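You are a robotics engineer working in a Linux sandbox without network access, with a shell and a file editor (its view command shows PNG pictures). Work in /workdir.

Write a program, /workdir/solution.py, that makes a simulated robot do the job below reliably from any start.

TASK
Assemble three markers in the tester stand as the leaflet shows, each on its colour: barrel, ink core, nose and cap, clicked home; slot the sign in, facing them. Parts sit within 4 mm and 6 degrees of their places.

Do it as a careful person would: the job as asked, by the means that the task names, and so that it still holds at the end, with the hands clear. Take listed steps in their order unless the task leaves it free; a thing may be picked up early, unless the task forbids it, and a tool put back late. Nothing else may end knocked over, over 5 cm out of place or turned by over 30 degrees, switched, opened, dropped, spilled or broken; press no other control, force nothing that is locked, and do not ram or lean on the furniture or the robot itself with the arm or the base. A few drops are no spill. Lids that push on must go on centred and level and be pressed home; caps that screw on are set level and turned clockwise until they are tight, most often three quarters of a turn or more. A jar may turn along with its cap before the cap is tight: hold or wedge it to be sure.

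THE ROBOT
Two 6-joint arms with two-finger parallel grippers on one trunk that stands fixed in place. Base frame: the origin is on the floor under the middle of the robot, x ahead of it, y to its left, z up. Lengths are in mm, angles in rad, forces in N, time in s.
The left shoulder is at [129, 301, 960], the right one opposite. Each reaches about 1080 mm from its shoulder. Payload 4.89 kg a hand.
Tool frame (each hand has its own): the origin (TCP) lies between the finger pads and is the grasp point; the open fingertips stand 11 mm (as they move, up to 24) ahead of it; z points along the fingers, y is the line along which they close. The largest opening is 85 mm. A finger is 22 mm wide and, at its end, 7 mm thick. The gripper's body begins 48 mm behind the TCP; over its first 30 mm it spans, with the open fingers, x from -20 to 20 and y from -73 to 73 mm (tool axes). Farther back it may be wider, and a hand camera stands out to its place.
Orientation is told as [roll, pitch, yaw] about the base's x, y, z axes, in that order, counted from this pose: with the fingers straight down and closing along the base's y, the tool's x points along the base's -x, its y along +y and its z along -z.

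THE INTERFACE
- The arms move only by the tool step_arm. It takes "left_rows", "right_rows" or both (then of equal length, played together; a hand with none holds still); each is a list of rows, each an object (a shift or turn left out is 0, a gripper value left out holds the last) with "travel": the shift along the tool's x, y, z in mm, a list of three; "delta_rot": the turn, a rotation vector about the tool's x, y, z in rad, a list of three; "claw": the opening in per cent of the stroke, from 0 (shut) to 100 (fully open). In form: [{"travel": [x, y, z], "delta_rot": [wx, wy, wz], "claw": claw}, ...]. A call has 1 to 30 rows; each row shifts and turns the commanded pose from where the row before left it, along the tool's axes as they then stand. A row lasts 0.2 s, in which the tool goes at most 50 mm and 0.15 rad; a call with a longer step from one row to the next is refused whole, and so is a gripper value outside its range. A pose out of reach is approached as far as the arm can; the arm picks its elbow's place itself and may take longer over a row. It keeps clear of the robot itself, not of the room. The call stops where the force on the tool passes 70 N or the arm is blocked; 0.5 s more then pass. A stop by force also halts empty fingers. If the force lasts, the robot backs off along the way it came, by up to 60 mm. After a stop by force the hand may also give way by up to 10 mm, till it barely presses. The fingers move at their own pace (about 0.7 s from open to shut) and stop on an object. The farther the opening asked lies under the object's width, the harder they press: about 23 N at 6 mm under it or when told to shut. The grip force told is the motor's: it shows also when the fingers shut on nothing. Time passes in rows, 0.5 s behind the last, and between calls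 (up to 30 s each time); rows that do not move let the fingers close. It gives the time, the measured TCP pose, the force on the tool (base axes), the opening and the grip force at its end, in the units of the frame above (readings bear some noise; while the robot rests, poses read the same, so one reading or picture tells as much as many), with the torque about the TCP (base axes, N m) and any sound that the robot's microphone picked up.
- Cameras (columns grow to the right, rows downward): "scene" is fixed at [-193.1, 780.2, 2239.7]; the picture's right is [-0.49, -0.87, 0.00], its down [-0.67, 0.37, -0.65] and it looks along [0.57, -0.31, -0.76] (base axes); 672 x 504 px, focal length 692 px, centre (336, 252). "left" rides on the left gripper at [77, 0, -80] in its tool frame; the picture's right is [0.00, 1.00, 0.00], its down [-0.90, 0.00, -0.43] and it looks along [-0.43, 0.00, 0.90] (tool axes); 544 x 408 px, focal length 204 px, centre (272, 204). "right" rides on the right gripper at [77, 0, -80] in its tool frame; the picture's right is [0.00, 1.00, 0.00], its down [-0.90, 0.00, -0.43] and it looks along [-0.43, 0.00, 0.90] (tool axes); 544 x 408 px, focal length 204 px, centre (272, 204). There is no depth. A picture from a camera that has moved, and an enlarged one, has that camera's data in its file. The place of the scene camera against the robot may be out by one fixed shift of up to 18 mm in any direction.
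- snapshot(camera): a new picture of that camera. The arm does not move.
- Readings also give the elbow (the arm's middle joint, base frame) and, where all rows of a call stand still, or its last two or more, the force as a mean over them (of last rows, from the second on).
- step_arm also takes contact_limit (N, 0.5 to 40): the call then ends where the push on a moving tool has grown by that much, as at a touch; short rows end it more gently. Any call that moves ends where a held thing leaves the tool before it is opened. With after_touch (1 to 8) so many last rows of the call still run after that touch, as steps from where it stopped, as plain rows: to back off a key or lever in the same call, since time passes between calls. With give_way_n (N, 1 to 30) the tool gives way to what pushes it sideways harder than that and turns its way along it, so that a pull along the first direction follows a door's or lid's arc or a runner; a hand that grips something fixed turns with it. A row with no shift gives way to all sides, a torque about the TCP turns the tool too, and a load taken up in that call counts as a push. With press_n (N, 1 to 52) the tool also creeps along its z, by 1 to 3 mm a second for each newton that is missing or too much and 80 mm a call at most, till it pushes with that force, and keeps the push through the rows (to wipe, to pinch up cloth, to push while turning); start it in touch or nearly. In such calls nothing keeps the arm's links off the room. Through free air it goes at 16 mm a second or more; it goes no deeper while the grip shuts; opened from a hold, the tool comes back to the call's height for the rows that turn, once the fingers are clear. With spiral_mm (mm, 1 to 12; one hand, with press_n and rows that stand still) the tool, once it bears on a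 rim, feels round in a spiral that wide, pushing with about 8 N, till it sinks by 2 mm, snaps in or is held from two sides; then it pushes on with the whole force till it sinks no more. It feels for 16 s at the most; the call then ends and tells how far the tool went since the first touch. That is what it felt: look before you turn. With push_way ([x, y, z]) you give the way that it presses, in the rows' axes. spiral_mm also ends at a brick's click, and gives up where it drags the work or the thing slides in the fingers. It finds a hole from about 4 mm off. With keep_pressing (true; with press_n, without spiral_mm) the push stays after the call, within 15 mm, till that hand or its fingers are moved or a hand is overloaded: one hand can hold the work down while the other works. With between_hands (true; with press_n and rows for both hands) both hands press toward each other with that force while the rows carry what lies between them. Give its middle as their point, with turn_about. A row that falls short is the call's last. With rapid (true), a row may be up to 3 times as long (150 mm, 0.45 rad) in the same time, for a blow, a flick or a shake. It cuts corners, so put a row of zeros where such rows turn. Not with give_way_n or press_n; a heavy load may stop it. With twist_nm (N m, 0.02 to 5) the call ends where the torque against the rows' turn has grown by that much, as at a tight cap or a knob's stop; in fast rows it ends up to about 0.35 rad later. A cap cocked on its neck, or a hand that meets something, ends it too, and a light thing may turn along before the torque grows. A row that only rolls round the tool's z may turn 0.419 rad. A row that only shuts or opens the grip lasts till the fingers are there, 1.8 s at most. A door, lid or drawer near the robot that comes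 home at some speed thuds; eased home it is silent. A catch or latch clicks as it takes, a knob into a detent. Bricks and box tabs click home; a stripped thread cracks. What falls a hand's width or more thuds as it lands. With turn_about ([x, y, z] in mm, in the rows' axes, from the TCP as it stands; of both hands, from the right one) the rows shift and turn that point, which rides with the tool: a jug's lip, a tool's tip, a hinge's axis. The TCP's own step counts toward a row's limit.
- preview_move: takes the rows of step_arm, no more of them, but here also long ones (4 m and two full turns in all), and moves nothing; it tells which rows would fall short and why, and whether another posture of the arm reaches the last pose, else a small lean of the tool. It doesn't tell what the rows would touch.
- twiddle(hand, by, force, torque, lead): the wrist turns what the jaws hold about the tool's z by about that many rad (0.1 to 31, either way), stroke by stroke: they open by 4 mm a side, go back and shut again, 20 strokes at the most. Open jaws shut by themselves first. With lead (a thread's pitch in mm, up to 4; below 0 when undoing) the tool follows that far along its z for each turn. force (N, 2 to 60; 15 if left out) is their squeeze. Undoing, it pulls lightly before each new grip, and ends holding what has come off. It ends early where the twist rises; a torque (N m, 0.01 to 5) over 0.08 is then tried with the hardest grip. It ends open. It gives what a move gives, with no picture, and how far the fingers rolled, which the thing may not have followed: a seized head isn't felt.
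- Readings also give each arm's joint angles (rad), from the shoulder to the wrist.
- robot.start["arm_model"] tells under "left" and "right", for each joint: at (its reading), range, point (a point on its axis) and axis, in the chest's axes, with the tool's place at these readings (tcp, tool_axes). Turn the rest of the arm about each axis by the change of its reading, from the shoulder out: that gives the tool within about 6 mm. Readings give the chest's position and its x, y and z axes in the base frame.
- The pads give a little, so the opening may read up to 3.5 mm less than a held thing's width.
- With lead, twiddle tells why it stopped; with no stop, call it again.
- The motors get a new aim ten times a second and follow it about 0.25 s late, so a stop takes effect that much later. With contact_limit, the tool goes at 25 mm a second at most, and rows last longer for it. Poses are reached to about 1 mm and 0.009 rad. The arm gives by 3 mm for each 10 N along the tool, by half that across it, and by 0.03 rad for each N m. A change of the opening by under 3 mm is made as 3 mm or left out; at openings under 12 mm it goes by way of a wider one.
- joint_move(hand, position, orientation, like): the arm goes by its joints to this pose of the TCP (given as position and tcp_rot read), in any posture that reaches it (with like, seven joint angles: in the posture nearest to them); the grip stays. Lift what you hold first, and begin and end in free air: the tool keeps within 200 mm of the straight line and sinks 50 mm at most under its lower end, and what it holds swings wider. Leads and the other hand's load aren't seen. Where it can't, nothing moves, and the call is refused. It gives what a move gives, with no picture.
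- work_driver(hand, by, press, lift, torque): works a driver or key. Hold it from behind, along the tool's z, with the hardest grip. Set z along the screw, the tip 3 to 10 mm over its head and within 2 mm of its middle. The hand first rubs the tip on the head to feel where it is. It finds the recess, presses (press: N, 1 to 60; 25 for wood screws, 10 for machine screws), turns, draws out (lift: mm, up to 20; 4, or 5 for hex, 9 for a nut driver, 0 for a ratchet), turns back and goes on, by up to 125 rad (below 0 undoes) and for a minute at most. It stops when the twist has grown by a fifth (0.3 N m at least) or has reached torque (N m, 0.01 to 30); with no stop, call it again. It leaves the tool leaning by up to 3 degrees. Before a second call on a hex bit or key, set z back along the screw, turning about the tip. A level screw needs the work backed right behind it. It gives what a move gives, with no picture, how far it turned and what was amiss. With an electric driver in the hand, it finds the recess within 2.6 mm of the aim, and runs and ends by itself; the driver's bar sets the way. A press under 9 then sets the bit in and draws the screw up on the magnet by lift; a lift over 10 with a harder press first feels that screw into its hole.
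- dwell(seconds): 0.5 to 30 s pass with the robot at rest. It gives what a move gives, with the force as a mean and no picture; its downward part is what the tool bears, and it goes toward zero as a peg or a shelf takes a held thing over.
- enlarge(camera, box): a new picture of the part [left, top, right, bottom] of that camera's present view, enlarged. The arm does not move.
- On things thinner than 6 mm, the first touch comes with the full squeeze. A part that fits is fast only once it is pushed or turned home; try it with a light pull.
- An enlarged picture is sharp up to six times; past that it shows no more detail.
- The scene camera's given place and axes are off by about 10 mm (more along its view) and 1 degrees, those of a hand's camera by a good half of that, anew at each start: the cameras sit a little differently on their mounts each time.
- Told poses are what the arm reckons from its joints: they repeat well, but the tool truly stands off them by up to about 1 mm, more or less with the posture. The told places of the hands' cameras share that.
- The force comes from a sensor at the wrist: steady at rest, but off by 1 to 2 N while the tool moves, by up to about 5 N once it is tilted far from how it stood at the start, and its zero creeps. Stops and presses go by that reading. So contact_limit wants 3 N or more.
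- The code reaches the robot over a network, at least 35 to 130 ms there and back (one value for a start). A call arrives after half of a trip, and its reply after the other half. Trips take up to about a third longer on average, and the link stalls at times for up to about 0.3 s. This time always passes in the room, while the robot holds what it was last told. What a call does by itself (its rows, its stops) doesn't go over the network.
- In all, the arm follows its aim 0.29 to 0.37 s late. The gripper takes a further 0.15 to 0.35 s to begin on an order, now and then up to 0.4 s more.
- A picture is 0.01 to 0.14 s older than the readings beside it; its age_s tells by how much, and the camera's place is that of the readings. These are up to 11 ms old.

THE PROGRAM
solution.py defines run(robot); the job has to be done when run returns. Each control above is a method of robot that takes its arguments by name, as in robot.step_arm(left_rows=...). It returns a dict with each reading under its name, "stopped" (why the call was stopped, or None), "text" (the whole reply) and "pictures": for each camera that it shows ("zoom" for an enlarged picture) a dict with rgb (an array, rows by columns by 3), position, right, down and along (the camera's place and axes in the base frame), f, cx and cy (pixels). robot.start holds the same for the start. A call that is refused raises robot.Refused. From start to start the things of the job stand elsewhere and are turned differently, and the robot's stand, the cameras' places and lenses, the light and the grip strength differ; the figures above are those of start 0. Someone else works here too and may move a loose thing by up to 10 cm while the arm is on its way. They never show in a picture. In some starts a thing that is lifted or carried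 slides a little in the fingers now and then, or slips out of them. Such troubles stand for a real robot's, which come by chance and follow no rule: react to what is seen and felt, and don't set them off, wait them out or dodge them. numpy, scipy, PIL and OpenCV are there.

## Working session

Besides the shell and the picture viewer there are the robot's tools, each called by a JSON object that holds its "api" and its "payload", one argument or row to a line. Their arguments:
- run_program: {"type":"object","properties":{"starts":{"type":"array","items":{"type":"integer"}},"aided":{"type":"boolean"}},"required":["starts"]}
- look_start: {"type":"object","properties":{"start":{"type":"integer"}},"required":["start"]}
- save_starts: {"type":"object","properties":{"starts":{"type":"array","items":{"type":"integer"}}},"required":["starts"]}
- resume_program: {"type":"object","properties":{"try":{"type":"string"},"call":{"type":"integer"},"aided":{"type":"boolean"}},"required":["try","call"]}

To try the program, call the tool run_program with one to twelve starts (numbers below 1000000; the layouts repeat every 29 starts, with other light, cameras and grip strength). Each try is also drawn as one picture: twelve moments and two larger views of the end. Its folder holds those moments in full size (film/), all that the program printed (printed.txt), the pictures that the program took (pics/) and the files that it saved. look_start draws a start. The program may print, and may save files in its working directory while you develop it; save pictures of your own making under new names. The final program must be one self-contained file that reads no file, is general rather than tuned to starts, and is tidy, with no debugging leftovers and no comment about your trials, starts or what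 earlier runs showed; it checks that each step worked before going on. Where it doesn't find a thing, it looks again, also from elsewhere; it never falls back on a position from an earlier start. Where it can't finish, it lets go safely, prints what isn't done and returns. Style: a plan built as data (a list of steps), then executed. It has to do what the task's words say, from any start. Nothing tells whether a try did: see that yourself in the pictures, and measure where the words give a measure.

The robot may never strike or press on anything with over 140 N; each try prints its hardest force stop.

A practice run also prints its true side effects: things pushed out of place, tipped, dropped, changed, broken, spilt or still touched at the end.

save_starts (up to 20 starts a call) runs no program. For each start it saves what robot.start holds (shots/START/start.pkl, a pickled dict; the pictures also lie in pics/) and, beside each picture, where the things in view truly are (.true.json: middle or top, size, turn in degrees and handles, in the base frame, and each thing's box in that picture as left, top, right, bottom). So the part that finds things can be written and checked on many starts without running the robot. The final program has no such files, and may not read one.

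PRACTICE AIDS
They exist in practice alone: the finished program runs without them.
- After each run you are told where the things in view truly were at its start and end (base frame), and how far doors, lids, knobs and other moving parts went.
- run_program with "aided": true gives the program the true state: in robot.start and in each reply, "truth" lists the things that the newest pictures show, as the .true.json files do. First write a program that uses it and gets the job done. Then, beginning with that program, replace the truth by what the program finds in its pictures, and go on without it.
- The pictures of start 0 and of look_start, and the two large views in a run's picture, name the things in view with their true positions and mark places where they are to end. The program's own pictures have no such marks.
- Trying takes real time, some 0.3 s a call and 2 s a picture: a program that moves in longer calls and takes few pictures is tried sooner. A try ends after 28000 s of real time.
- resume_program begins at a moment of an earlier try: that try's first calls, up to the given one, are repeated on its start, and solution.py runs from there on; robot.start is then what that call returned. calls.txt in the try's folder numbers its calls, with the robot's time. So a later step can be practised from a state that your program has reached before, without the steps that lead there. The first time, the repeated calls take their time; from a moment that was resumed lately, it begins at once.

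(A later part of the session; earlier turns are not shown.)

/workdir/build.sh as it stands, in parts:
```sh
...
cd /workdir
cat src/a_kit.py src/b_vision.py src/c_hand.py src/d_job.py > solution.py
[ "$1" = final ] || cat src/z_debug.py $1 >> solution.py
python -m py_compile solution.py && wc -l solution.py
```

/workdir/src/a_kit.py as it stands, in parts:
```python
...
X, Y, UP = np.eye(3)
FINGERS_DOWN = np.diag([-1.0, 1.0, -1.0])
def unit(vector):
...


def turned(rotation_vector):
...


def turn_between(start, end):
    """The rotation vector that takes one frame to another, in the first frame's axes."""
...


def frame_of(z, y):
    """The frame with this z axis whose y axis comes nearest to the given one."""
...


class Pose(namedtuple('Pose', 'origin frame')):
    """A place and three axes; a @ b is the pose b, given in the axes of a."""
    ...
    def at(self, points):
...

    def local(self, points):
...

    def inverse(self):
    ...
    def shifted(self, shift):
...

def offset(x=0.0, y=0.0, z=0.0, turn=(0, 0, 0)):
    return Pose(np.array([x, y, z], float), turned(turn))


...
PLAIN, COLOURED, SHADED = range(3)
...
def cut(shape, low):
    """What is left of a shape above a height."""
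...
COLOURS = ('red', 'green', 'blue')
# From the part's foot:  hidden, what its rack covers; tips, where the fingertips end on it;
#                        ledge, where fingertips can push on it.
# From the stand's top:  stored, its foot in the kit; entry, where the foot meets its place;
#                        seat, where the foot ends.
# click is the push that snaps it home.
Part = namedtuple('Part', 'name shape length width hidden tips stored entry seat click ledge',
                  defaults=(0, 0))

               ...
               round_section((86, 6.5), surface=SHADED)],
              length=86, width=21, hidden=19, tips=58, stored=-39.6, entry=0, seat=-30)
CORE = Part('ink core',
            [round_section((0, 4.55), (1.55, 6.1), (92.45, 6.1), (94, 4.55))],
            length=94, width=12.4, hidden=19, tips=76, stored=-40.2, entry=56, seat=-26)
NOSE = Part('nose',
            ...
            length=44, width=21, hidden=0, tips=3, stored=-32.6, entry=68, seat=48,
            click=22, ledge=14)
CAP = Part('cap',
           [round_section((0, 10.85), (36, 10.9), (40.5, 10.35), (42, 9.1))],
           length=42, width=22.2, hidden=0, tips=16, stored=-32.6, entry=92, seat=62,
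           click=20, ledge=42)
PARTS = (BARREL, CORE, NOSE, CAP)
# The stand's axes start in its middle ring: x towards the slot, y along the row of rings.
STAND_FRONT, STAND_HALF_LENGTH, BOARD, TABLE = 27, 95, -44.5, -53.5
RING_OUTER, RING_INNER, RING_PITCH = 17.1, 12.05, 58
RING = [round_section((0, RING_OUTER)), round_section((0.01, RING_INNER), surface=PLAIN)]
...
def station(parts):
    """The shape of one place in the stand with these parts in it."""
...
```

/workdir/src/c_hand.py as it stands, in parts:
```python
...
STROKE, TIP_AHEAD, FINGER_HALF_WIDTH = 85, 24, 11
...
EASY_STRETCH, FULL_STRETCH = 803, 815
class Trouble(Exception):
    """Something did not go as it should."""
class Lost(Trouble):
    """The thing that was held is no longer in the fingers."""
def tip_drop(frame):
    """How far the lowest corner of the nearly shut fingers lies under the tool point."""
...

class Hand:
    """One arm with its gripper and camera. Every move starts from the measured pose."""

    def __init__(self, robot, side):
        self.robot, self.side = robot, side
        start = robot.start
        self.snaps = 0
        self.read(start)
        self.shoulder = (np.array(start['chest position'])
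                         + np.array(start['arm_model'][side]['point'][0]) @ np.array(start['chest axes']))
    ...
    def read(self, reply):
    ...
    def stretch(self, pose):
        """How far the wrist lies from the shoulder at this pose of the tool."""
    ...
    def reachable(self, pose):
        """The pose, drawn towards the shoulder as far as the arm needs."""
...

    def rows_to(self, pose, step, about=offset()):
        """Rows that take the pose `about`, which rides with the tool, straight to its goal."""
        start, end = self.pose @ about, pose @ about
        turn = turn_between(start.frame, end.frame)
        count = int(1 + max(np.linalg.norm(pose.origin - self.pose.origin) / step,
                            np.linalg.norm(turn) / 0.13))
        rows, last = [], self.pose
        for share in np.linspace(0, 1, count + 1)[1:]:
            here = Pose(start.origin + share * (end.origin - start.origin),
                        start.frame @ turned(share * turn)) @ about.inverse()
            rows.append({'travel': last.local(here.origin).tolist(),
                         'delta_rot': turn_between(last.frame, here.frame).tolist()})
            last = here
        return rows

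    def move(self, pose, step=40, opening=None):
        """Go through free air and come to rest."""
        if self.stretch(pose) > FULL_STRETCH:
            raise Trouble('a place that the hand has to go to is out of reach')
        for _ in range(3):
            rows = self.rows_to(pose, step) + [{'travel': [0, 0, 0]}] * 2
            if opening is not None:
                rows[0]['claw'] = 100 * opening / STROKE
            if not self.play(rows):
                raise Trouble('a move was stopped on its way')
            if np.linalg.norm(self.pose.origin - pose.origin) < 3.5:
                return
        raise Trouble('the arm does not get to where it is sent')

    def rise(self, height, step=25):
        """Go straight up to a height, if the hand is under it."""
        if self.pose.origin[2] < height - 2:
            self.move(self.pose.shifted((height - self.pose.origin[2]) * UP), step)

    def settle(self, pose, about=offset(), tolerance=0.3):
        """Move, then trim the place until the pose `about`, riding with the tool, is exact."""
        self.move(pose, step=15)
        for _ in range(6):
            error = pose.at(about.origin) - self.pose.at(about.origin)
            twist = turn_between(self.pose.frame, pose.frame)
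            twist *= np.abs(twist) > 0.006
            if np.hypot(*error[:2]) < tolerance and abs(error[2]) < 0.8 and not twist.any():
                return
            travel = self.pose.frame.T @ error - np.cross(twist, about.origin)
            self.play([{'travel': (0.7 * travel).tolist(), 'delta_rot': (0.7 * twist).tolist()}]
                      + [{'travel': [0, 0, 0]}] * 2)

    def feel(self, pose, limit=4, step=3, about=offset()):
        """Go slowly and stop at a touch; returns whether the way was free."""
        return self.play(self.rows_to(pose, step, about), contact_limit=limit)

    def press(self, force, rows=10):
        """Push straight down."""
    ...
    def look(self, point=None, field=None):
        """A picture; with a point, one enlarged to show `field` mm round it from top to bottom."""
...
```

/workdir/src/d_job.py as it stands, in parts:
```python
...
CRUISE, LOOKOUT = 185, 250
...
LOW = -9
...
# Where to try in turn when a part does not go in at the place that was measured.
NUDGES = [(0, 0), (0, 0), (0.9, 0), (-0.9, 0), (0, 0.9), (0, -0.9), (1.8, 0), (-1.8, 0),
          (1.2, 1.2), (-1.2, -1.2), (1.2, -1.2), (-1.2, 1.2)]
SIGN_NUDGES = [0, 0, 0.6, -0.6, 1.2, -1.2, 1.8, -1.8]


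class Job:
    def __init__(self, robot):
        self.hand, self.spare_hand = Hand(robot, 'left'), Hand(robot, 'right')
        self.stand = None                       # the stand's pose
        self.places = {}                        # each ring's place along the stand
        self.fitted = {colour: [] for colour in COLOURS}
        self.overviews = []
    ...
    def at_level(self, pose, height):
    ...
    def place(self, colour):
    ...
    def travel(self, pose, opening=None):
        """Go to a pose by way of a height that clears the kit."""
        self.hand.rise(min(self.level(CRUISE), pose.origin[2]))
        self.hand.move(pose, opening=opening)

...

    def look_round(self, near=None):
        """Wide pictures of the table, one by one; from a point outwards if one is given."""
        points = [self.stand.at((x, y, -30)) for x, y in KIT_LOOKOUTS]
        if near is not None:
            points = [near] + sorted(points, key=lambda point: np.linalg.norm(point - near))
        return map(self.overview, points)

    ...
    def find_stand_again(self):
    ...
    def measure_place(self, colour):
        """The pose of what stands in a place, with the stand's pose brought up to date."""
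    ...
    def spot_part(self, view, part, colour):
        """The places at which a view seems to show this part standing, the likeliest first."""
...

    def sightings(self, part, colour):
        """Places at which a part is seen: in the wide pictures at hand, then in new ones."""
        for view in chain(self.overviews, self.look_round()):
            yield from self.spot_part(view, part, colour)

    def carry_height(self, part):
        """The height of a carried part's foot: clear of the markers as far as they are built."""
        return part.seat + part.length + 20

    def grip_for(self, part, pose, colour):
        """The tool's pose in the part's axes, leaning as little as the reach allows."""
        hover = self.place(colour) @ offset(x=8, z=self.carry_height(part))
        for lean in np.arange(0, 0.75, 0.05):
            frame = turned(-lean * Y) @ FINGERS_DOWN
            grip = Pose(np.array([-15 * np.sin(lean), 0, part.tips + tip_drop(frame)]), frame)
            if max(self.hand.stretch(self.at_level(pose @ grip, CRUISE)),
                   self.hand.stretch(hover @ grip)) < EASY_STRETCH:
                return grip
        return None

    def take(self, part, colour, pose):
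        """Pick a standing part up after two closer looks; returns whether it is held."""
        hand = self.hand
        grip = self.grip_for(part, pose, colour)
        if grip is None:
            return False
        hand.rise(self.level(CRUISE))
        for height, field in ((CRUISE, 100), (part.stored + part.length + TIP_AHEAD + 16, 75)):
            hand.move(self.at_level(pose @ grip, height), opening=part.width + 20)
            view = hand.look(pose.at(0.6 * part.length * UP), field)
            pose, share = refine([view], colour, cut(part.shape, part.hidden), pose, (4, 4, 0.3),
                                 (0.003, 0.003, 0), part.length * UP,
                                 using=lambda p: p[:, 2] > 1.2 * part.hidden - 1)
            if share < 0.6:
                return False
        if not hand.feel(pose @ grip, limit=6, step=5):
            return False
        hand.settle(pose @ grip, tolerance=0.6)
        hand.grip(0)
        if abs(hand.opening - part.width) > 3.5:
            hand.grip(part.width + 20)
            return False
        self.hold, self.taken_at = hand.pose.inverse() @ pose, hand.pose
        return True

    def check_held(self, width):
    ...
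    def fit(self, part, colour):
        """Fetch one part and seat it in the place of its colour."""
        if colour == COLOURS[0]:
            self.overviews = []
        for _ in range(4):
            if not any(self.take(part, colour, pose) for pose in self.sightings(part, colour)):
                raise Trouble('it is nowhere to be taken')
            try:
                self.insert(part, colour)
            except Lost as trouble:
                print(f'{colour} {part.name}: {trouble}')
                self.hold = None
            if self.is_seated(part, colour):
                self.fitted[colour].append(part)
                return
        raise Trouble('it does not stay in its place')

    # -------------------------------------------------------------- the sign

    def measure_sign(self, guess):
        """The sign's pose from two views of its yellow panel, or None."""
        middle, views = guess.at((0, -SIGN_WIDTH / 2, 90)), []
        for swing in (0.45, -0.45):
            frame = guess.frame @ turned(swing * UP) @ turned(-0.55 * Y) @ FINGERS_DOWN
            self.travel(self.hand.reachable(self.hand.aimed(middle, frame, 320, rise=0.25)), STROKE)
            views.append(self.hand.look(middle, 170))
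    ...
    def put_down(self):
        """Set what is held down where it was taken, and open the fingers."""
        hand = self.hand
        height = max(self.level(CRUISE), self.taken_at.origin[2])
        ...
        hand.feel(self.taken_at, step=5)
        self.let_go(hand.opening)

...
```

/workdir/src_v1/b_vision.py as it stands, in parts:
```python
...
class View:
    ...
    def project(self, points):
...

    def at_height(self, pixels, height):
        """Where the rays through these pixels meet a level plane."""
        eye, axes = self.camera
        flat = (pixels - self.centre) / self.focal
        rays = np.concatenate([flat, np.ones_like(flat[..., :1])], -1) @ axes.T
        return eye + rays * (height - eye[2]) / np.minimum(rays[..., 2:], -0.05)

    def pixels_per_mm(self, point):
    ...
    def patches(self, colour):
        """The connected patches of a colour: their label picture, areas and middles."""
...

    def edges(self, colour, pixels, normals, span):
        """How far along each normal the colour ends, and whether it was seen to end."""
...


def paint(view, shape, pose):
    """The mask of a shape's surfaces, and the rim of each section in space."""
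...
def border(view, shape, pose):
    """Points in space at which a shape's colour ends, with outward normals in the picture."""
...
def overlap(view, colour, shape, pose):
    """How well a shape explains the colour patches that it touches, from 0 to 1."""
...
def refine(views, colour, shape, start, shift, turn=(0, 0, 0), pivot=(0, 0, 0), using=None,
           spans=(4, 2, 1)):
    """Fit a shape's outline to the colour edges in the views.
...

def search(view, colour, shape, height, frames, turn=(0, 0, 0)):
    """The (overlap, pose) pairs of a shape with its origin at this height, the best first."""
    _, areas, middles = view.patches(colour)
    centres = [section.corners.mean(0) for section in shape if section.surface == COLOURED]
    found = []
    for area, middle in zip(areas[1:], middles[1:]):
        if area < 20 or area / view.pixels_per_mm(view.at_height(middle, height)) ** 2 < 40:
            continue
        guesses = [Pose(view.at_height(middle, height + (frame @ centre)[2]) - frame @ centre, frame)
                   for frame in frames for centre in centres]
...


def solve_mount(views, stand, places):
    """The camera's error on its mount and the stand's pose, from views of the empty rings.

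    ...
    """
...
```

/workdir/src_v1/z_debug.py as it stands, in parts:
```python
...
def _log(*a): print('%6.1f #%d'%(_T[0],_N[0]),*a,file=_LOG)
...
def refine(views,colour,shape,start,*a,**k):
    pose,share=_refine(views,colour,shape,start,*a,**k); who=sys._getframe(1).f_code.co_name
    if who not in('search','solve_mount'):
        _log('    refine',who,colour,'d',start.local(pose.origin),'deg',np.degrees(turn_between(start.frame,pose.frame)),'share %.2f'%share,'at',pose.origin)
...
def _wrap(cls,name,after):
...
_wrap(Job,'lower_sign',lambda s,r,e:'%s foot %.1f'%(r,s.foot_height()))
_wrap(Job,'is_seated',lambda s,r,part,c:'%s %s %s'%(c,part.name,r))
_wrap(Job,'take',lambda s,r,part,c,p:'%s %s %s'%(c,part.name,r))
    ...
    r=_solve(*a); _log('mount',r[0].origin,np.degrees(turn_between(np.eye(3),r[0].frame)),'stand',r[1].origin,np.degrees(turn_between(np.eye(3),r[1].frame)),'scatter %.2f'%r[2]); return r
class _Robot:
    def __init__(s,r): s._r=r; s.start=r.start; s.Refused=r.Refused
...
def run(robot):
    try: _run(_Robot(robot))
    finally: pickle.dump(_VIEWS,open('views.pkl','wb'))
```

View /workdir/v/a.png

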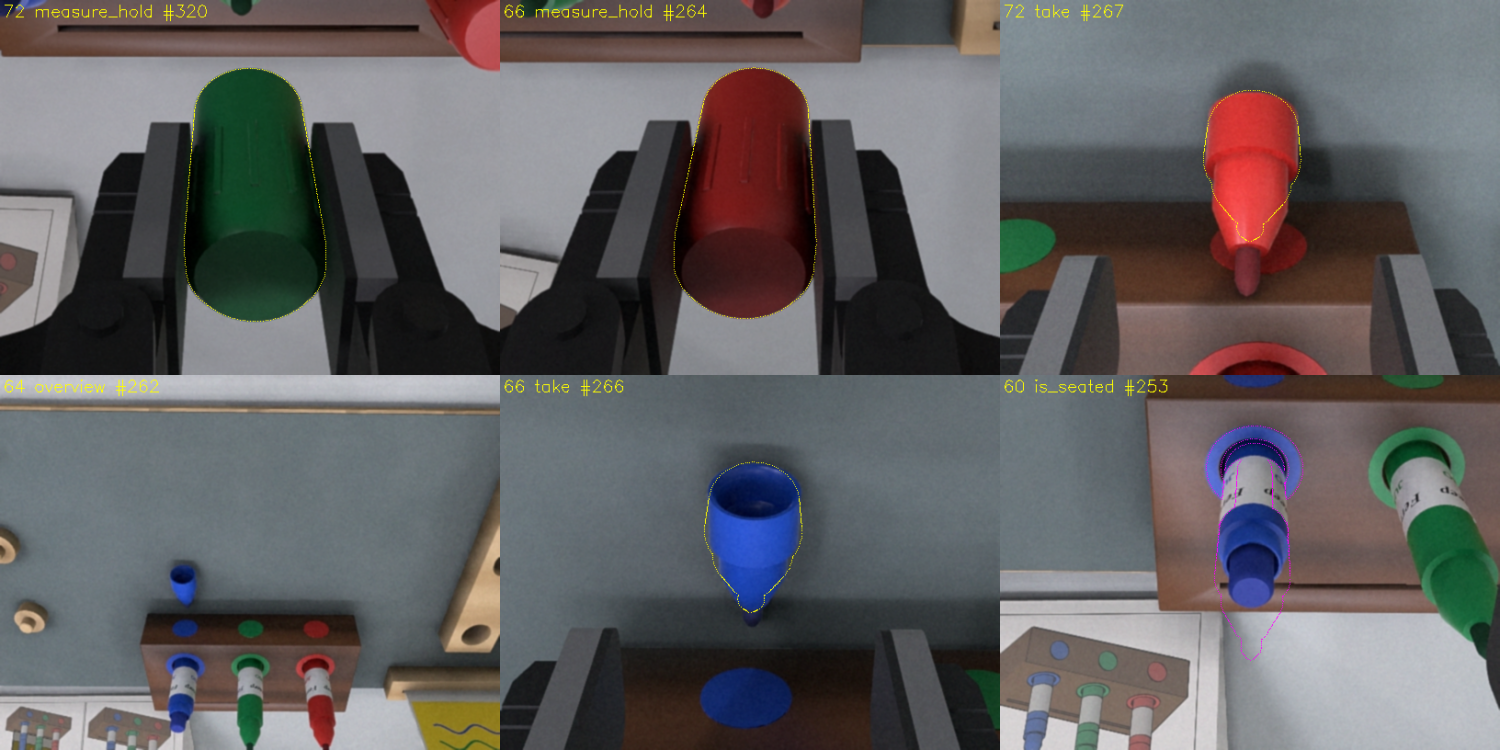

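```bash
cd /workdir && python - <<'EOF'
def sub(p,*pairs):
    s=open(p).read()
    for a,b in pairs:
        assert s.count(a)==1,(p,a,s.count(a)); s=s.replace(a,b)
    open(p,'w').write(s)
sub('src/a_kit.py',
('''#                        ledge, where fingertips can push on it.
''','''#                        waist, where it is gripped when it lies loose;
#                        ledge, where fingertips can push on it.
'''),
("width hidden tips stored","width hidden tips waist stored"),
("tips=58, ","tips=58, waist=66, "),("tips=76, ","tips=76, waist=84, "),("tips=3, ","tips=3, waist=11, "),("tips=16, ","tips=16, waist=26, "),
('''STAND_FRONT, STAND_HALF_LENGTH, BOARD, TABLE = 27, 95, -44.5, -53.5
''','''STAND_FRONT, STAND_HALF_LENGTH, RACK, BOARD, TABLE = 27, 95, -18.5, -44.5, -53.5
# What rises from the table, as (x from, x to, y from, y to, top): board, stand, racks and sign.
BLOCKS = [(-199, 81, -320, 320, BOARD), (-STAND_FRONT, 65, -STAND_HALF_LENGTH, STAND_HALF_LENGTH, 0),
          (-195, -3, 181, 219, RACK), (-195, -3, 261, 299, RACK), (38, 68, 148, 306, 143)]
'''),
('''def offset(x=0.0''','''def grid(*spans):
    """Points that fill a box."""
    return np.array(list(product(*(np.linspace(*span, 5) for span in spans))))


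def offset(x=0.0'''))
sub('src/b_vision.py',
('''    def at_height(self, pixels, height):
        """Where the rays through these pixels meet a level plane."""
        eye, axes = self.camera
        flat = (pixels - self.centre) / self.focal
        rays = np.concatenate([flat, np.ones_like(flat[..., :1])], -1) @ axes.T
        return''','''    def rays(self, pixels):
        flat = (pixels - self.centre) / self.focal
        return np.concatenate([flat, np.ones_like(flat[..., :1])], -1) @ self.camera.frame.T

    def at_height(self, pixels, height):
        """Where the rays through these pixels meet a level plane."""
        eye, rays = self.camera.origin, self.rays(pixels)
        return'''),
('''    def edges(self,''','''    def spots(self, colour, height, least):
        """The middles of the patches that would cover so many square mm at a height."""
        _, areas, middles = self.patches(colour)
        return [middle for area, middle in zip(areas[1:], middles[1:])
                if area > max(20, least * self.pixels_per_mm(self.at_height(middle, height)) ** 2)]

    def edges(self,'''),
('''    _, areas, middles = view.patches(colour)
    centres = [section.corners.mean(0) for section in shape if section.surface == COLOURED]
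    found = []
    for area, middle in zip(areas[1:], middles[1:]):
        if area < 20 or area / view.pixels_per_mm(view.at_height(middle, height)) ** 2 < 40:
            continue
''','''    centres, found = coloured_centres(shape), []
    for middle in view.spots(colour, height, 40):
'''),
('''def search(view,''','''def coloured_centres(shape):
    return [section.corners.mean(0) for section in shape if section.surface == COLOURED]


def search(view,'''),
('''def solve_mount(''','''def meeting(views, pixels):
    """The point nearest to the rays through one pixel of each view, and how far they miss it."""
    rays = [unit(view.rays(pixel)) for view, pixel in zip(views, pixels)]
    across = [np.eye(3) - np.outer(ray, ray) for ray in rays]
    point = np.linalg.solve(sum(across), sum(a @ view.camera.origin for a, view in zip(across, views)))
    return point, np.linalg.norm(across[0] @ (point - views[0].camera.origin))


def cover(view, colour, shape, pose):
    """The share of a shape's coloured surface at which the view shows that colour."""
    inside = paint(view, shape, pose)[0] == COLOURED
    return np.count_nonzero(view.patches(colour)[0][inside]) / max(inside.sum(), 1)


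def search_loose(views, colour, shape, near):
    """The (match, pose) pairs of a shape that lies anyhow near a point, the best first."""
    frames = [turned(heading * UP) @ turned(tilt * Y) for tilt in np.arange(7) * np.pi / 6
              for heading in np.arange(12 if np.sin(tilt) > 0.1 else 1) * np.pi / 6]
    centres, found = coloured_centres(shape), []
    for pixels in product(*(view.spots(colour, near[2], 100) for view in views)):
        point, miss = meeting(views, pixels)
        if miss > 7 or np.linalg.norm(point - near) > 90:
            continue
        guesses = [Pose(point - frame @ centre, frame) for frame in frames for centre in centres]
        guesses.sort(key=lambda guess: -sum(overlap(view, colour, shape, guess) for view in views))
        for guess in guesses[:6]:
            pose, share = refine(views, colour, shape, guess, (10, 10, 10), (0.3, 0.3, 0),
                                 np.mean(centres, 0), spans=(8, 5, 3, 2, 1))
            found.append((share * min(cover(view, colour, shape, pose) for view in views), pose))
    return sorted(found, key=lambda item: -item[0])


def solve_mount('''))
sub('src/c_hand.py',
('''class Hand:
''','''def hand_points(opening):
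    """Points of the fingertips, and of the hand behind them, in the tool's axes."""
    half = opening / 2
    tips = [grid((-FINGER_HALF_WIDTH, FINGER_HALF_WIDTH), (side * half, side * (half + 7)), (0, TIP_AHEAD))
            for side in (-1, 1)]
    links = grid((-12, 12), (-half - 24, half + 24), (-48, -12))
    body = grid((-20, 20), (-half - 35, half + 35), (-78, -48))
    wrist = grid((-42, 42), (-48, 48), (-200, -78))
    camera = grid((40, 100), (-25, 25), (-110, -62))
    return np.vstack(tips), np.vstack([links, body, wrist, camera])


class Hand:
'''),
('''    def rows_to(self, pose, step, about=offset()):
        """Rows that take the pose `about`, which rides with the tool, straight to its goal."""
        start, end = self.pose @ about, pose @ about
        turn = turn_between(start.frame, end.frame)
        count = int(1 + max(np.linalg.norm(pose.origin - self.pose.origin) / step,
                            np.linalg.norm(turn) / 0.13))
        rows, last = [], self.pose
        for share in np.linspace(0, 1, count + 1)[1:]:
            here = Pose(start.origin + share * (end.origin - start.origin),
                        start.frame @ turned(share * turn)) @ about.inverse()
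            rows.append({'travel': last.local(here.origin).tolist(),
                         'delta_rot': turn_between(last.frame, here.frame).tolist()})
            last = here
        return rows

    def move(self, pose, step=40, opening=None):
        """Go through free air and come to rest."""
        if self.stretch(pose) > FULL_STRETCH:
            raise Trouble('a place that the hand has to go to is out of reach')
        for _ in range(3):
            rows = self.rows_to(pose, step) + [{'travel': [0, 0, 0]}] * 2
''','''    def rows_along(self, way, step, about=offset()):
        """Rows through the tool's poses; the pose `about`, which rides with it, goes straight."""
        rows, last = [], self.pose
        for pose in way:
            start, end = last @ about, pose @ about
            turn = turn_between(start.frame, end.frame)
            count = int(1 + max(np.linalg.norm(pose.origin - last.origin) / step,
                                np.linalg.norm(turn) / 0.13))
            for share in np.linspace(0, 1, count + 1)[1:]:
                here = Pose(start.origin + share * (end.origin - start.origin),
                            start.frame @ turned(share * turn)) @ about.inverse()
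                rows.append({'travel': last.local(here.origin).tolist(),
                             'delta_rot': turn_between(last.frame, here.frame).tolist()})
                last = here
        return rows

    def move(self, *way, step=40, opening=None):
        """Go through free air from pose to pose and come to rest."""
        if max(map(self.stretch, way)) > FULL_STRETCH:
            raise Trouble('a place that the hand has to go to is out of reach')
        for stage in (way, way[-1:], way[-1:]):
            rows = self.rows_along(stage, step) + [{'travel': [0, 0, 0]}] * 2
'''),
("self.pose.origin - pose.origin) < 3.5","self.pose.origin - way[-1].origin) < 3.5"),
("* UP), step)\n","* UP), step=step)\n"),
("self.rows_to(pose, step, about)","self.rows_along([pose], step, about)"),
("about=offset(), tolerance=0.3):","about=offset(), tolerance=0.55):"),
("        for _ in range(6):\n            error","        for _ in range(4):\n            error"),
)
s=open('src/d_job.py').read()
a=s.index("    def sightings(self"); b=s.index("    # -------------------------------------------------------------- the sign")
s=s[:a]+'''    def carry_height(self, part):
        """The height of a carried part's foot: clear of the markers as far as they are built."""
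        return part.seat + part.length + 20

    def reaches_place(self, part, colour, grip):
        """Whether a part held with the tool at this pose in its axes gets over its place."""
        hover = self.place(colour) @ offset(x=8, z=self.carry_height(part))
        return self.hand.stretch(hover @ grip) < EASY_STRETCH

    def grip_for(self, part, pose, colour):
        """The tool's pose in a stored part's axes, leaning as little as the reach allows."""
        for lean in np.arange(0, 0.75, 0.05):
            frame = turned(-lean * Y) @ FINGERS_DOWN
            grip = Pose(np.array([-15 * np.sin(lean), 0, part.tips + tip_drop(frame)]), frame)
            if (self.reaches_place(part, colour, grip)
                    and self.hand.stretch(self.at_level(pose @ grip, CRUISE)) < EASY_STRETCH):
                return grip
        return None

    def close_on(self, part, pose, tool):
        """Go down round a part and grip it; returns whether it is held."""
        hand, opening = self.hand, self.hand.opening
        if not hand.feel(tool, limit=6, step=5):
            return False
        hand.settle(tool, tolerance=0.7)
        hand.grip(0)
        if abs(hand.opening - part.width) > 3.5:
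            hand.grip(opening)
            return False
        self.hold, self.taken_at = tool.inverse() @ pose, tool
        return True

    def take(self, part, colour, pose):
        """Take a stored part after two closer looks; returns whether it is held."""
        hand = self.hand
        grip = self.grip_for(part, pose, colour)
        if grip is None:
            return False
        hand.rise(self.level(CRUISE))
        for height, field in ((CRUISE, 100), (part.stored + part.length + TIP_AHEAD + 16, 75)):
            hand.move(self.at_level(pose @ grip, height), opening=part.width + 20)
            view, before = hand.look(pose.at(0.6 * part.length * UP), field), pose
            pose, share = refine([view], colour, cut(part.shape, part.hidden), pose, (4, 4, 0.3),
                                 (0.003, 0.003, 0), part.length * UP,
                                 using=lambda p: p[:, 2] > 1.2 * part.hidden - 1)
            if share < 0.65:
                return False
        return np.linalg.norm(pose.origin - before.origin) < 1.5 and self.close_on(part, pose, pose @ grip)

    def carry(self, part, colour):
        """Take a part gently and low over the board to the stand, and lift it there."""
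        x, y, _ = self.stand.local(self.hand.pose.at(self.hold.origin))
        lane, end = -STAND_FRONT - 50, STAND_HALF_LENGTH + 35
        first, *way = (self.stand @ offset(*point) @ self.hold.inverse() for point in (
            (x, y, LOW), (lane, np.clip(y, -end, end), LOW), (lane, self.places[colour], LOW),
            (lane, self.places[colour], self.carry_height(part))))
        self.hand.move(first, step=12)
        self.hand.move(*way, step=25)

    def fetch_stored(self, part, colour):
        """Bring a part from its rack or peg, seen in the wide pictures at hand or in new ones."""
        for view in chain(self.overviews, self.look_round(count=3)):
            for pose in self.spot_part(view, part, colour):
                if self.take(part, colour, pose):
                    self.carry(part, colour)
                    return True
        return False

    # -------------------------------------------------------------- loose parts

    def measure_loose(self, part, colour, point):
        """The pose of a part that lies or stands anyhow near a point, or None."""
        hand, views = self.hand, []
        hand.rise(self.level(CRUISE))
        for side in (-1, 1):
            above = Pose(point + self.stand.frame @ [-10, 120 * side, 0], self.stand.frame @ FINGERS_DOWN)
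            hand.move(hand.reachable(self.at_level(above, CRUISE)), opening=STROKE)
            views.append(hand.look(point, 120 + part.length / 2))
        for match, pose in search_loose(views, colour, part.shape, point):
            middle = pose.at(part.length / 2 * UP)
            in_place = np.hypot(*self.place(colour).local(middle)[:2]) < 10
            if match > 0.55 and middle[2] > self.level(TABLE + 3) and not in_place:
                return pose
        return None

    def find_loose(self, part, colour, near):
        """The pose of a part that is neither stored nor in its place, sought from a point outwards."""
        tried, height = [], self.level(BOARD + 10)
        for view in self.look_round(near):
            points = [view.at_height(spot, height) for spot in view.spots(colour, height, 150)]
            points = [point for point in points
                      if all(np.linalg.norm(point - other) > 25 for other in tried)]
            for point in sorted(points, key=lambda point: np.linalg.norm(point - near))[:4]:
                tried.append(point)
                pose = self.measure_loose(part, colour, point)
                if pose:
                    return pose
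        raise Trouble('it is nowhere to be seen')

    def clearance(self, points):
        """How far the lowest of these points lies over the table and what stands on it."""
        x, y, z = self.stand.local(points).T
        tops = [(place, part.seat + part.length) for colour, place in self.places.items()
                for part in self.fitted[colour]]
        blocks = BLOCKS + [(-12, 12, place - 12, place + 12, top) for place, top in tops]
        ground = [np.where((x0 - 2 < x) & (x < x1 + 2) & (y0 - 2 < y) & (y < y1 + 2), top, TABLE)
                  for x0, x1, y0, y1, top in blocks]
        return (z - np.max(ground, axis=0)).min()

    def loose_grips(self, part, colour, pose):
        """The ways to grip a loose part, the best first."""
        hand, (tips, body) = self.hand, hand_points(part.width + LOOSE_GAP)
        axis, waist = pose.frame[:, 2], pose.at(part.waist * UP)
        level = np.cross(UP, axis) if abs(axis[2]) < 0.99 else self.stand.frame[:, 1]
        in_open = abs(self.stand.local(waist)[1]) < 75
        grips = []
        for lean, spin, flip in product(LEANS, np.arange(24) * np.pi / 12, (0, np.pi)):
            spun = Pose(pose.origin, frame_of(axis, level) @ turned(spin * UP))
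            frame = spun.frame @ turned(-lean * Y) @ FINGERS_DOWN @ turned(flip * UP)
            slant, facing = np.arccos(np.clip(-frame[2, 2], -1, 1)), frame[:, 1] @ self.stand.frame[:, 1]
            if slant > 0.9 or abs(frame[2, 1]) > 0.15 or facing < -0.75:
                continue
            tool = Pose(waist - 12 * frame[:, 2], frame)
            tool = tool.shifted(max(1.5 - self.clearance(tool.at(tips)), 0) * UP)
            aside, _, deep = tool.local(waist)
            if (abs(aside) > 9.5 or deep > 21.5 or self.clearance(tool.at(body)) < 2
                    or hand.stretch(tool.shifted(60 * UP)) > FULL_STRETCH):
                continue
            direct = (not flip and lean <= HALF_LEAN
                      and self.reaches_place(part, colour, spun.inverse() @ tool))
            if direct or lean >= HALF_LEAN:
                handy = direct and (in_open or slant < 0.45)
                grips.append((slant - 0.2 * facing - 2 * handy, Grip(spun, tool, direct)))
        return [grip for _, grip in sorted(grips, key=lambda item: item[0])]

    def bring_to_clearing(self, frame):
        """Lift what is held, take it over the free middle of the board and turn the tool there."""
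        hand = self.hand
        x, y, _ = self.stand.local(hand.pose.origin)
        height = 70 if x < -STAND_FRONT and abs(y) < STAND_HALF_LENGTH + 35 else CRUISE
        hand.move(hand.pose.shifted(25 * UP), step=10)
        over = self.stand.at((CLEARING, 0, height))
        hand.move(hand.reachable(self.at_level(hand.pose, height)), Pose(over, hand.pose.frame),
                  Pose(over, frame), step=25)

    def lay_down(self, part):
        """Lay the held part on the board, square to the stand, for a grip that suits its place."""
        hand = self.hand
        frames = [self.stand.frame @ turned(heading * UP) @ turned(np.pi / 2 * Y)
                  for heading in (np.pi / 2, -np.pi / 2)]
        frame = min(frames, key=lambda f: np.linalg.norm(turn_between(hand.pose.frame, f @ self.hold.frame.T)))
        middle = self.stand.at((CLEARING, 0, BOARD + part.width / 2))
        tool = Pose(middle - part.waist * frame[:, 2], frame) @ self.hold.inverse()
        self.bring_to_clearing(tool.frame)
        hand.move(tool.shifted(20 * UP), step=20)
        hand.feel(tool.shifted(-3 * UP))
        self.let_go(part.width + 12)
        hand.move(hand.pose.shifted(40 * UP), step=10)
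        return middle

    def fetch_loose(self, part, colour, near):
        """Pick a part up from wherever it has come to rest, and turn it upright."""
        hand, misses = self.hand, 0
        for _ in range(8):
            pose = self.find_loose(part, colour, near)
            near, grips = pose.at(part.length / 2 * UP), self.loose_grips(part, colour, pose)
            if not grips:
                raise Trouble('it lies where the fingers cannot get at it')
            grip = grips[misses % len(grips)]
            hand.move(hand.reachable(self.at_level(grip.tool, CRUISE)), opening=part.width + LOOSE_GAP)
            hand.move(grip.tool.shifted(60 * UP), step=25)
            if not self.close_on(part, grip.part, grip.tool):
                hand.move(grip.tool.shifted(60 * UP), step=10)
                misses += 1
            elif grip.direct:
                self.bring_to_clearing(self.stand.frame @ self.hold.frame.T)
                return
            else:
                near, misses = self.lay_down(part), 0
        raise Trouble('the fingers do not get hold of it')

    # -------------------------------------------------------------- seating parts

    def check_held(self, width):
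        if self.hand.opening < 0.6 * width:
            raise Lost('it slipped out of the fingers')

    def let_go(self, opening):
        self.hold = None
        self.hand.grip(opening)

    def measure_hold(self, part, colour):
        """Bring the part's pose in the fingers up to date."""
        self.check_held(part.width)
        guess, pivot = self.hand.pose @ self.hold, part.waist * UP
        view = self.hand.look(guess.at(0.55 * part.length * UP), 50 + part.length / 3)

        def in_the_light(points):
            _, y, z = self.hold.at(points).T
            return (np.abs(y) < 0.4 * part.width) | (z > TIP_AHEAD - 6)

        pose, share = refine([view], colour, part.shape, guess, (3, 2, 3), (0.003, 0.02, 0), pivot,
                             in_the_light)
        if share < 0.7:
            for drop, tilt in product((0, 10), (-0.3, -0.1, 0.1, 0.3)):
                start = guess @ offset(z=pivot[2] - drop, turn=tilt * Y) @ offset(z=-pivot[2])
                other, other_share = refine([view], colour, part.shape, start, (8, 2, 10), (0.003, 0.2, 0),
                                            pivot, in_the_light, spans=(8, 4, 2, 1))
                if other_share > share + 0.1:
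                    pose, share = other, other_share
        self.hold = self.hand.pose.inverse() @ pose

    def foot_height(self):
        return self.hand.pose.at(self.hold.origin)[2] - self.level(0)

    def hover(self, part, colour, height):
        """Hold the part over its place and measure both; returns the point of entry."""
        for _ in range(3):
            tool = self.place(colour) @ offset(x=8, z=height) @ self.hold.inverse()
            self.hand.rise(tool.origin[2])
            self.hand.move(tool, step=20)
            self.measure_hold(part, colour)
            target = self.measure_place(colour)
            if target:
                return Pose(target.at(part.entry * UP), self.stand.frame)
            self.find_stand_again()
            height = self.carry_height(part)
        raise Trouble('its place in the stand is not to be made out')

    def lower_in(self, part, entry):
        """Lower the part from a point of entry; returns whether it went all the way."""
        hand = self.hand
        hand.settle(entry.shifted(2.5 * UP) @ self.hold.inverse(), self.hold)
        tips = hand.pose.origin[2] - tip_drop(hand.pose.frame) - self.level(self.foot_height())
        goal = part.seat - 1.5 if part.click else max(part.seat - 1.5, part.entry + 2.5 - tips)
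        for force in (0, 8):
            if force:
                hand.press(force, rows=4)
            hand.feel(hand.pose.shifted(min(goal - self.foot_height(), -0.1) * UP))
            self.check_held(part.width)
            if self.foot_height() < goal + 5:
                return True
        return False

    def insert(self, part, colour):
        """Put the held part into its place, press it on if it clicks, and let it go."""
        snaps = self.hand.snaps
        entry = self.hover(part, colour, self.carry_height(part))
        for nudge in NUDGES:
            if self.lower_in(part, entry @ offset(*nudge)):
                break
            entry = self.hover(part, colour, part.entry + 35)
        else:
            raise Trouble('it does not go into its place')
        if part.click and self.hand.snaps == snaps:
            self.hand.press(part.click)
        self.let_go(part.width + 20)

    def push_home(self, part, colour, force):
        """Press on a part that sits loosely in its place with the fingertips."""
        hand = self.hand
        frame = self.stand.frame @ FINGERS_DOWN
        above = Pose(self.place(colour).at((part.seat + part.length + TIP_AHEAD + 12) * UP), frame)
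        hand.move(above, opening=part.ledge_gap)
        hand.settle(above.shifted((part.ledge - part.length - 4) * UP))
        hand.press(force)
        hand.move(above, step=10)

    def excess(self, part, colour):
        """How far a slanting look shows the part over its seat, or None if it is not there."""
        hand = self.hand
        before = [p for p in self.fitted[colour] if p is not part]
        shape, top = station(before + [part]), part.seat + part.length
        hand.rise(self.level(self.carry_height(part) + TIP_AHEAD))
        hand.move(self.place(colour) @ Pose(np.array([-40, 0, top + 20 + TIP_AHEAD]), FINGERS_DOWN),
                  opening=STROKE)
        view = hand.look(self.place(colour).at(0.6 * top * UP), 60 + top / 2)
        below, _ = refine([view], colour, shape, self.place(colour), (3, 3, 0),
                          using=lambda p: (35 < p[:, 2]) & (p[:, 2] < 47) if before else p[:, 2] < 0.015)
        pose, share = refine([view], colour, shape, below, (0.05, 1, 10), spans=(5, 2, 1),
                             using=lambda p: p[:, 2] > max(part.entry + 3, top - 15))
        return pose.origin[2] - below.origin[2] if share > 0.5 else None

    def is_home(self, part, colour, snaps):
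        """Whether the part is in its place, after pushing it on if it has not yet clicked."""
        for force in (part.click + 4, part.click + 12, 0):
            excess = self.excess(part, colour)
            if excess is None:
                return False
            if abs(excess) < 3.5 and (not part.click or self.hand.snaps > snaps):
                return True
            if force:
                self.push_home(part, colour, force)
        raise Trouble('it does not go all the way home')

    def fit(self, part, colour):
        """Fetch one part and seat it in the place of its colour."""
        hand, near = self.hand, None
        if colour == COLOURS[0]:
            self.overviews = []
        for _ in range(12):
            try:
                if near is not None or not self.fetch_stored(part, colour):
                    self.fetch_loose(part, colour, self.stand.at((CLEARING, 0, BOARD)) if near is None else near)
                snaps = hand.snaps
                self.insert(part, colour)
            except Lost as trouble:
                print(f'The {colour} {part.name}: {trouble}.')
                snaps = hand.snaps
                self.let_go(part.width + 20)
            near = self.at_level(hand.pose, BOARD).origin
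            if np.hypot(*self.place(colour).local(near)[:2]) < 40 and self.is_home(part, colour, snaps):
                self.fitted[colour].append(part)
                return
        raise Trouble('it does not stay in its place')

'''+s[b:]
open('src/d_job.py','w').write(s)
sub('src/d_job.py',
('''    def look_round(self, near=None):''','''    def look_round(self, near=None, count=None):'''),
("return map(self.overview, points)","return map(self.overview, points[:count])"),
("        self.hand.rise(min(self.level(CRUISE), pose.origin[2]))\n","        self.hand.rise(min(self.level(CRUISE), pose.origin[2]))\n"),
('''NUDGES = [(0, 0), (0, 0), (0.9''','''NUDGES = [(0, 0), (0, 0), (0.9'''),
('''1.8, -1.8]

''','''1.8, -1.8]
# For loose parts: the free middle of the board, from the stand; the room left between the
# fingers; and the angles between tool and part. Up to HALF_LEAN a part can be seated as held.
CLEARING, LOOSE_GAP, HALF_LEAN = -115, 12, 0.8
LEANS = (0, 0.2, 0.4, 0.6, HALF_LEAN, 1.2, np.pi / 2, 1.95, 2.35)

Grip = namedtuple('Grip', 'part tool direct')

'''),
("self.let_go(hand.opening)","self.let_go(hand.opening + 20)"),
)
sub('src/a_kit.py',("click ledge',\n                  defaults=(0, 0))","click ledge ledge_gap',\n                  defaults=(0, 0, 0))"),("ledge=14)","ledge=14, ledge_gap=17.5)"))
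sub('src/z_debug.py',
("_wrap(Job,'is_seated',","_wrap(Job,'loose_grips',lambda s,r,part,c,p:'%s n %d axis %s at %s '%(part.name,len(r),p.frame[:,2],p.at(part.length/2*UP))+(('direct %s toolz %s'%(r[0].direct,r[0].tool.frame[:,2])) if r else ''))\n_wrap(Job,'close_on',lambda s,r,*a:r)\n_wrap(Job,'excess',"),
("('search','solve_mount')","('search','solve_mount','search_loose')"),
("class _Robot:","""_sl=search_loose
def search_loose(views,colour,shape,near):
    t=time.time(); r=_sl(views,colour,shape,near); _log('    search_loose near',near.round(),'%.1fs'%(time.time()-t),[('%.2f'%m,p.frame[:,2].round(2).tolist()) for m,p in r[:4]])
    for v in views:
        if r: v.marks.append(('l',v.project(border(v,shape,r[0][1])[0])))
        v.marks.append(('truth',np.zeros((0,2)))); _EXTRA[v.n]=(colour,[p.name for p in PARTS if p.shape is shape][0],near,dict(_TRUTH))
    return r
_EXTRA={}
class _Robot:"""),
("open('views.pkl','wb'))","open('views.pkl','wb')); pickle.dump(_EXTRA,open('extra.pkl','wb'))"))
EOF
cat > dev/drop.py <<'EOF'

# ---- dev: drop parts on purpose ----
import random
_rng=random.Random(int(time.time()*1000)); _JOB=[None]; _DROP=[None]
_fit=Job.fit
def _f(self,part,colour):
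    _JOB[0]=self; _DROP[0]=_rng.uniform(40,470); _log('=== FIT',colour,part.name,'drop after %.0f'%_DROP[0])
    try: _fit(self,part,colour)
    except Trouble as e:
        _log('=== FAILED',colour,part.name,e); print('FAILED',colour,part.name,e)
        raise
_play=Hand.play
def _p(self,rows,**o):
    j=_JOB[0]
    if j and j.hold and _DROP[0] is not None and not o:
        for i,r in enumerate(rows):
            _DROP[0]-=np.linalg.norm(r.get('travel',[0,0,0]))
            if _DROP[0]<0:
                _DROP[0]=None; k=max(i-1,0); rows=[dict(r) for r in rows[:i+3]]; rows[k].setdefault('travel',[0,0,0]); rows[k]['claw']=70
                try: _play(self,rows+[{'travel':[0,0,0]}]*2)
                except Lost: pass
                _log('=== DROPPED at',self.pose.origin); raise Lost('dropped on purpose')
    return _play(self,rows,**o)
Hand.play=_p
PLAN=[s._replace(action=_f) if s.action is _fit else s for s in PLAN[:-1]]
EOF
./build.sh dev/drop.py
```

```text
1286 solution.py
```

{"api": "run_program", "payload": {
  "starts": [14,19],
  "aided": true
}}

```text
start 14: the program ran to its end; ended at 66 s after 38 calls; force stops 1, the hardest at 78 N; side effects: none; picture: runs/016_start14/film.png
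truly, at the start (base frame, mm): red marker barrel middle [820.0, 500.0, 796.0], turned -90.0 degrees; red ink core middle [745.0, 580.0, 800.0], turned -90.0 degrees; green marker barrel middle [670.0, 500.0, 796.0], turned -90.0 degrees; green ink core middle [820.0, 580.0, 800.0], turned -90.0 degrees; blue marker barrel middle [745.0, 500.0, 796.0], turned -90.0 degrees; blue ink core middle [670.0, 580.0, 800.0], turned -90.0 degrees; tester sign middle [896.0, 527.0, 844.0], turned -90.0 degrees; red marker nose middle [820.0, 100.0, 783.0], turned -90.0 degrees; red jumbo cap middle [670.0, 20.0, 782.0], turned -90.0 degrees; green marker nose middle [745.0, 100.0, 783.0], turned -90.0 degrees; green jumbo cap middle [820.0, 20.0, 782.0], turned -90.0 degrees; blue marker nose middle [670.0, 100.0, 783.0], turned -90.0 degrees; blue jumbo cap middle [745.0, 20.0, 782.0], turned -90.0 degrees
truly, at the end (base frame, mm): red marker barrel middle [885.0, 355.0, 803.0], turned -93.0 degrees; red ink core middle [745.0, 580.0, 800.0], turned -90.0 degrees; green marker barrel middle [670.0, 500.0, 796.0], turned -90.0 degrees; green ink core middle [820.0, 580.0, 800.0], turned -90.0 degrees; blue marker barrel middle [745.0, 500.0, 796.0], turned -90.0 degrees; blue ink core middle [670.0, 580.0, 800.0], turned -90.0 degrees; tester sign middle [896.0, 527.0, 844.0], turned -90.0 degrees; red marker nose middle [820.0, 100.0, 783.0], turned -90.0 degrees; red jumbo cap middle [670.0, 20.0, 782.0], turned -90.0 degrees; green marker nose middle [745.0, 100.0, 783.0], turned -90.0 degrees; green jumbo cap middle [820.0, 20.0, 782.0], turned -90.0 degrees; blue marker nose middle [670.0, 100.0, 783.0], turned -90.0 degrees; blue jumbo cap middle [745.0, 20.0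, 782.0], turned -90.0 degrees; marker kit board middle [785.0, 300.0, 757.0], turned -90.0 degrees; tester stand middle [863.0, 300.0, 771.0], turned -90.0 degrees
The red barrel: dropped on purpose.
FAILED red barrel a move was stopped on its way
Could not fit the red barrel: a move was stopped on its way.
Not done: fit the red barrel; fit the green barrel; fit the blue barrel; fit the red ink core; fit the green ink core; fit the blue ink core; fit the red nose; fit the green nose; fit the blue nose; fit the red cap; fit the green cap; fit the blue cap.

start 19: the program ran to its end; ended at 298 s after 202 calls; force stops 0; side effects: jumbo core red on the floor; picture: runs/016_start19/film.png
truly, at the start (base frame, mm): red marker barrel middle [870.0, 450.0, 796.0], turned -90.0 degrees; red ink core middle [795.0, 530.0, 800.0], turned -90.0 degrees; green marker barrel middle [720.0, 450.0, 796.0], turned -90.0 degrees; green ink core middle [870.0, 530.0, 800.0], turned -90.0 degrees; blue marker barrel middle [795.0, 450.0, 796.0], turned -90.0 degrees; blue ink core middle [720.0, 530.0, 800.0], turned -90.0 degrees; tester sign middle [946.0, 477.0, 844.0], turned -90.0 degrees; red marker nose middle [870.0, 50.0, 783.0], turned -90.0 degrees; red jumbo cap middle [720.0, -30.0, 782.0], turned -90.0 degrees; green marker nose middle [795.0, 50.0, 783.0], turned -90.0 degrees; green jumbo cap middle [870.0, -30.0, 782.0], turned -90.0 degrees; blue marker nose middle [720.0, 50.0, 783.0], turned -90.0 degrees; blue jumbo cap middle [795.0, -30.0, 782.0], turned -90.0 degrees
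truly, at the end (base frame, mm): red marker barrel middle [894.0, 308.0, 806.0], turned -90.0 degrees; red ink core middle [806.0, -17.0, 6.0], turned 155.0 degrees; green marker barrel middle [894.0, 250.0, 806.0], turned -90.0 degrees; green ink core middle [870.0, 530.0, 800.0], turned -90.0 degrees; blue marker barrel middle [894.0, 192.0, 806.0], turned -115.0 degrees; blue ink core middle [720.0, 530.0, 800.0], turned -90.0 degrees; tester sign middle [946.0, 477.0, 844.0], turned -90.0 degrees; red marker nose middle [870.0, 50.0, 783.0], turned -90.0 degrees; red jumbo cap middle [720.0, -30.0, 782.0], turned -90.0 degrees; green marker nose middle [795.0, 50.0, 783.0], turned -90.0 degrees; green jumbo cap middle [870.0, -30.0, 782.0], turned -90.0 degrees; blue marker nose middle [720.0, 50.0, 783.0], turned -90.0 degrees; blue jumbo cap middle [795.0, -30.0, 782.0], turned -90.0 degrees; marker kit board middle [835.0, 250.0, 757.0], turned -90.0 degrees; tester stand middle [913.0, 250.0, 771.0], turned -90.0 degrees
The green barrel: dropped on purpose.
The blue barrel: dropped on purpose.
The red ink core: dropped on purpose.
FAILED red ink core it is nowhere to be seen
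Could not fit the red ink core: it is nowhere to be seen.
Not done: fit the red ink core; fit the green ink core; fit the blue ink core; fit the red nose; fit the green nose; fit the blue nose; fit the red cap; fit the green cap; fit the blue cap.
```

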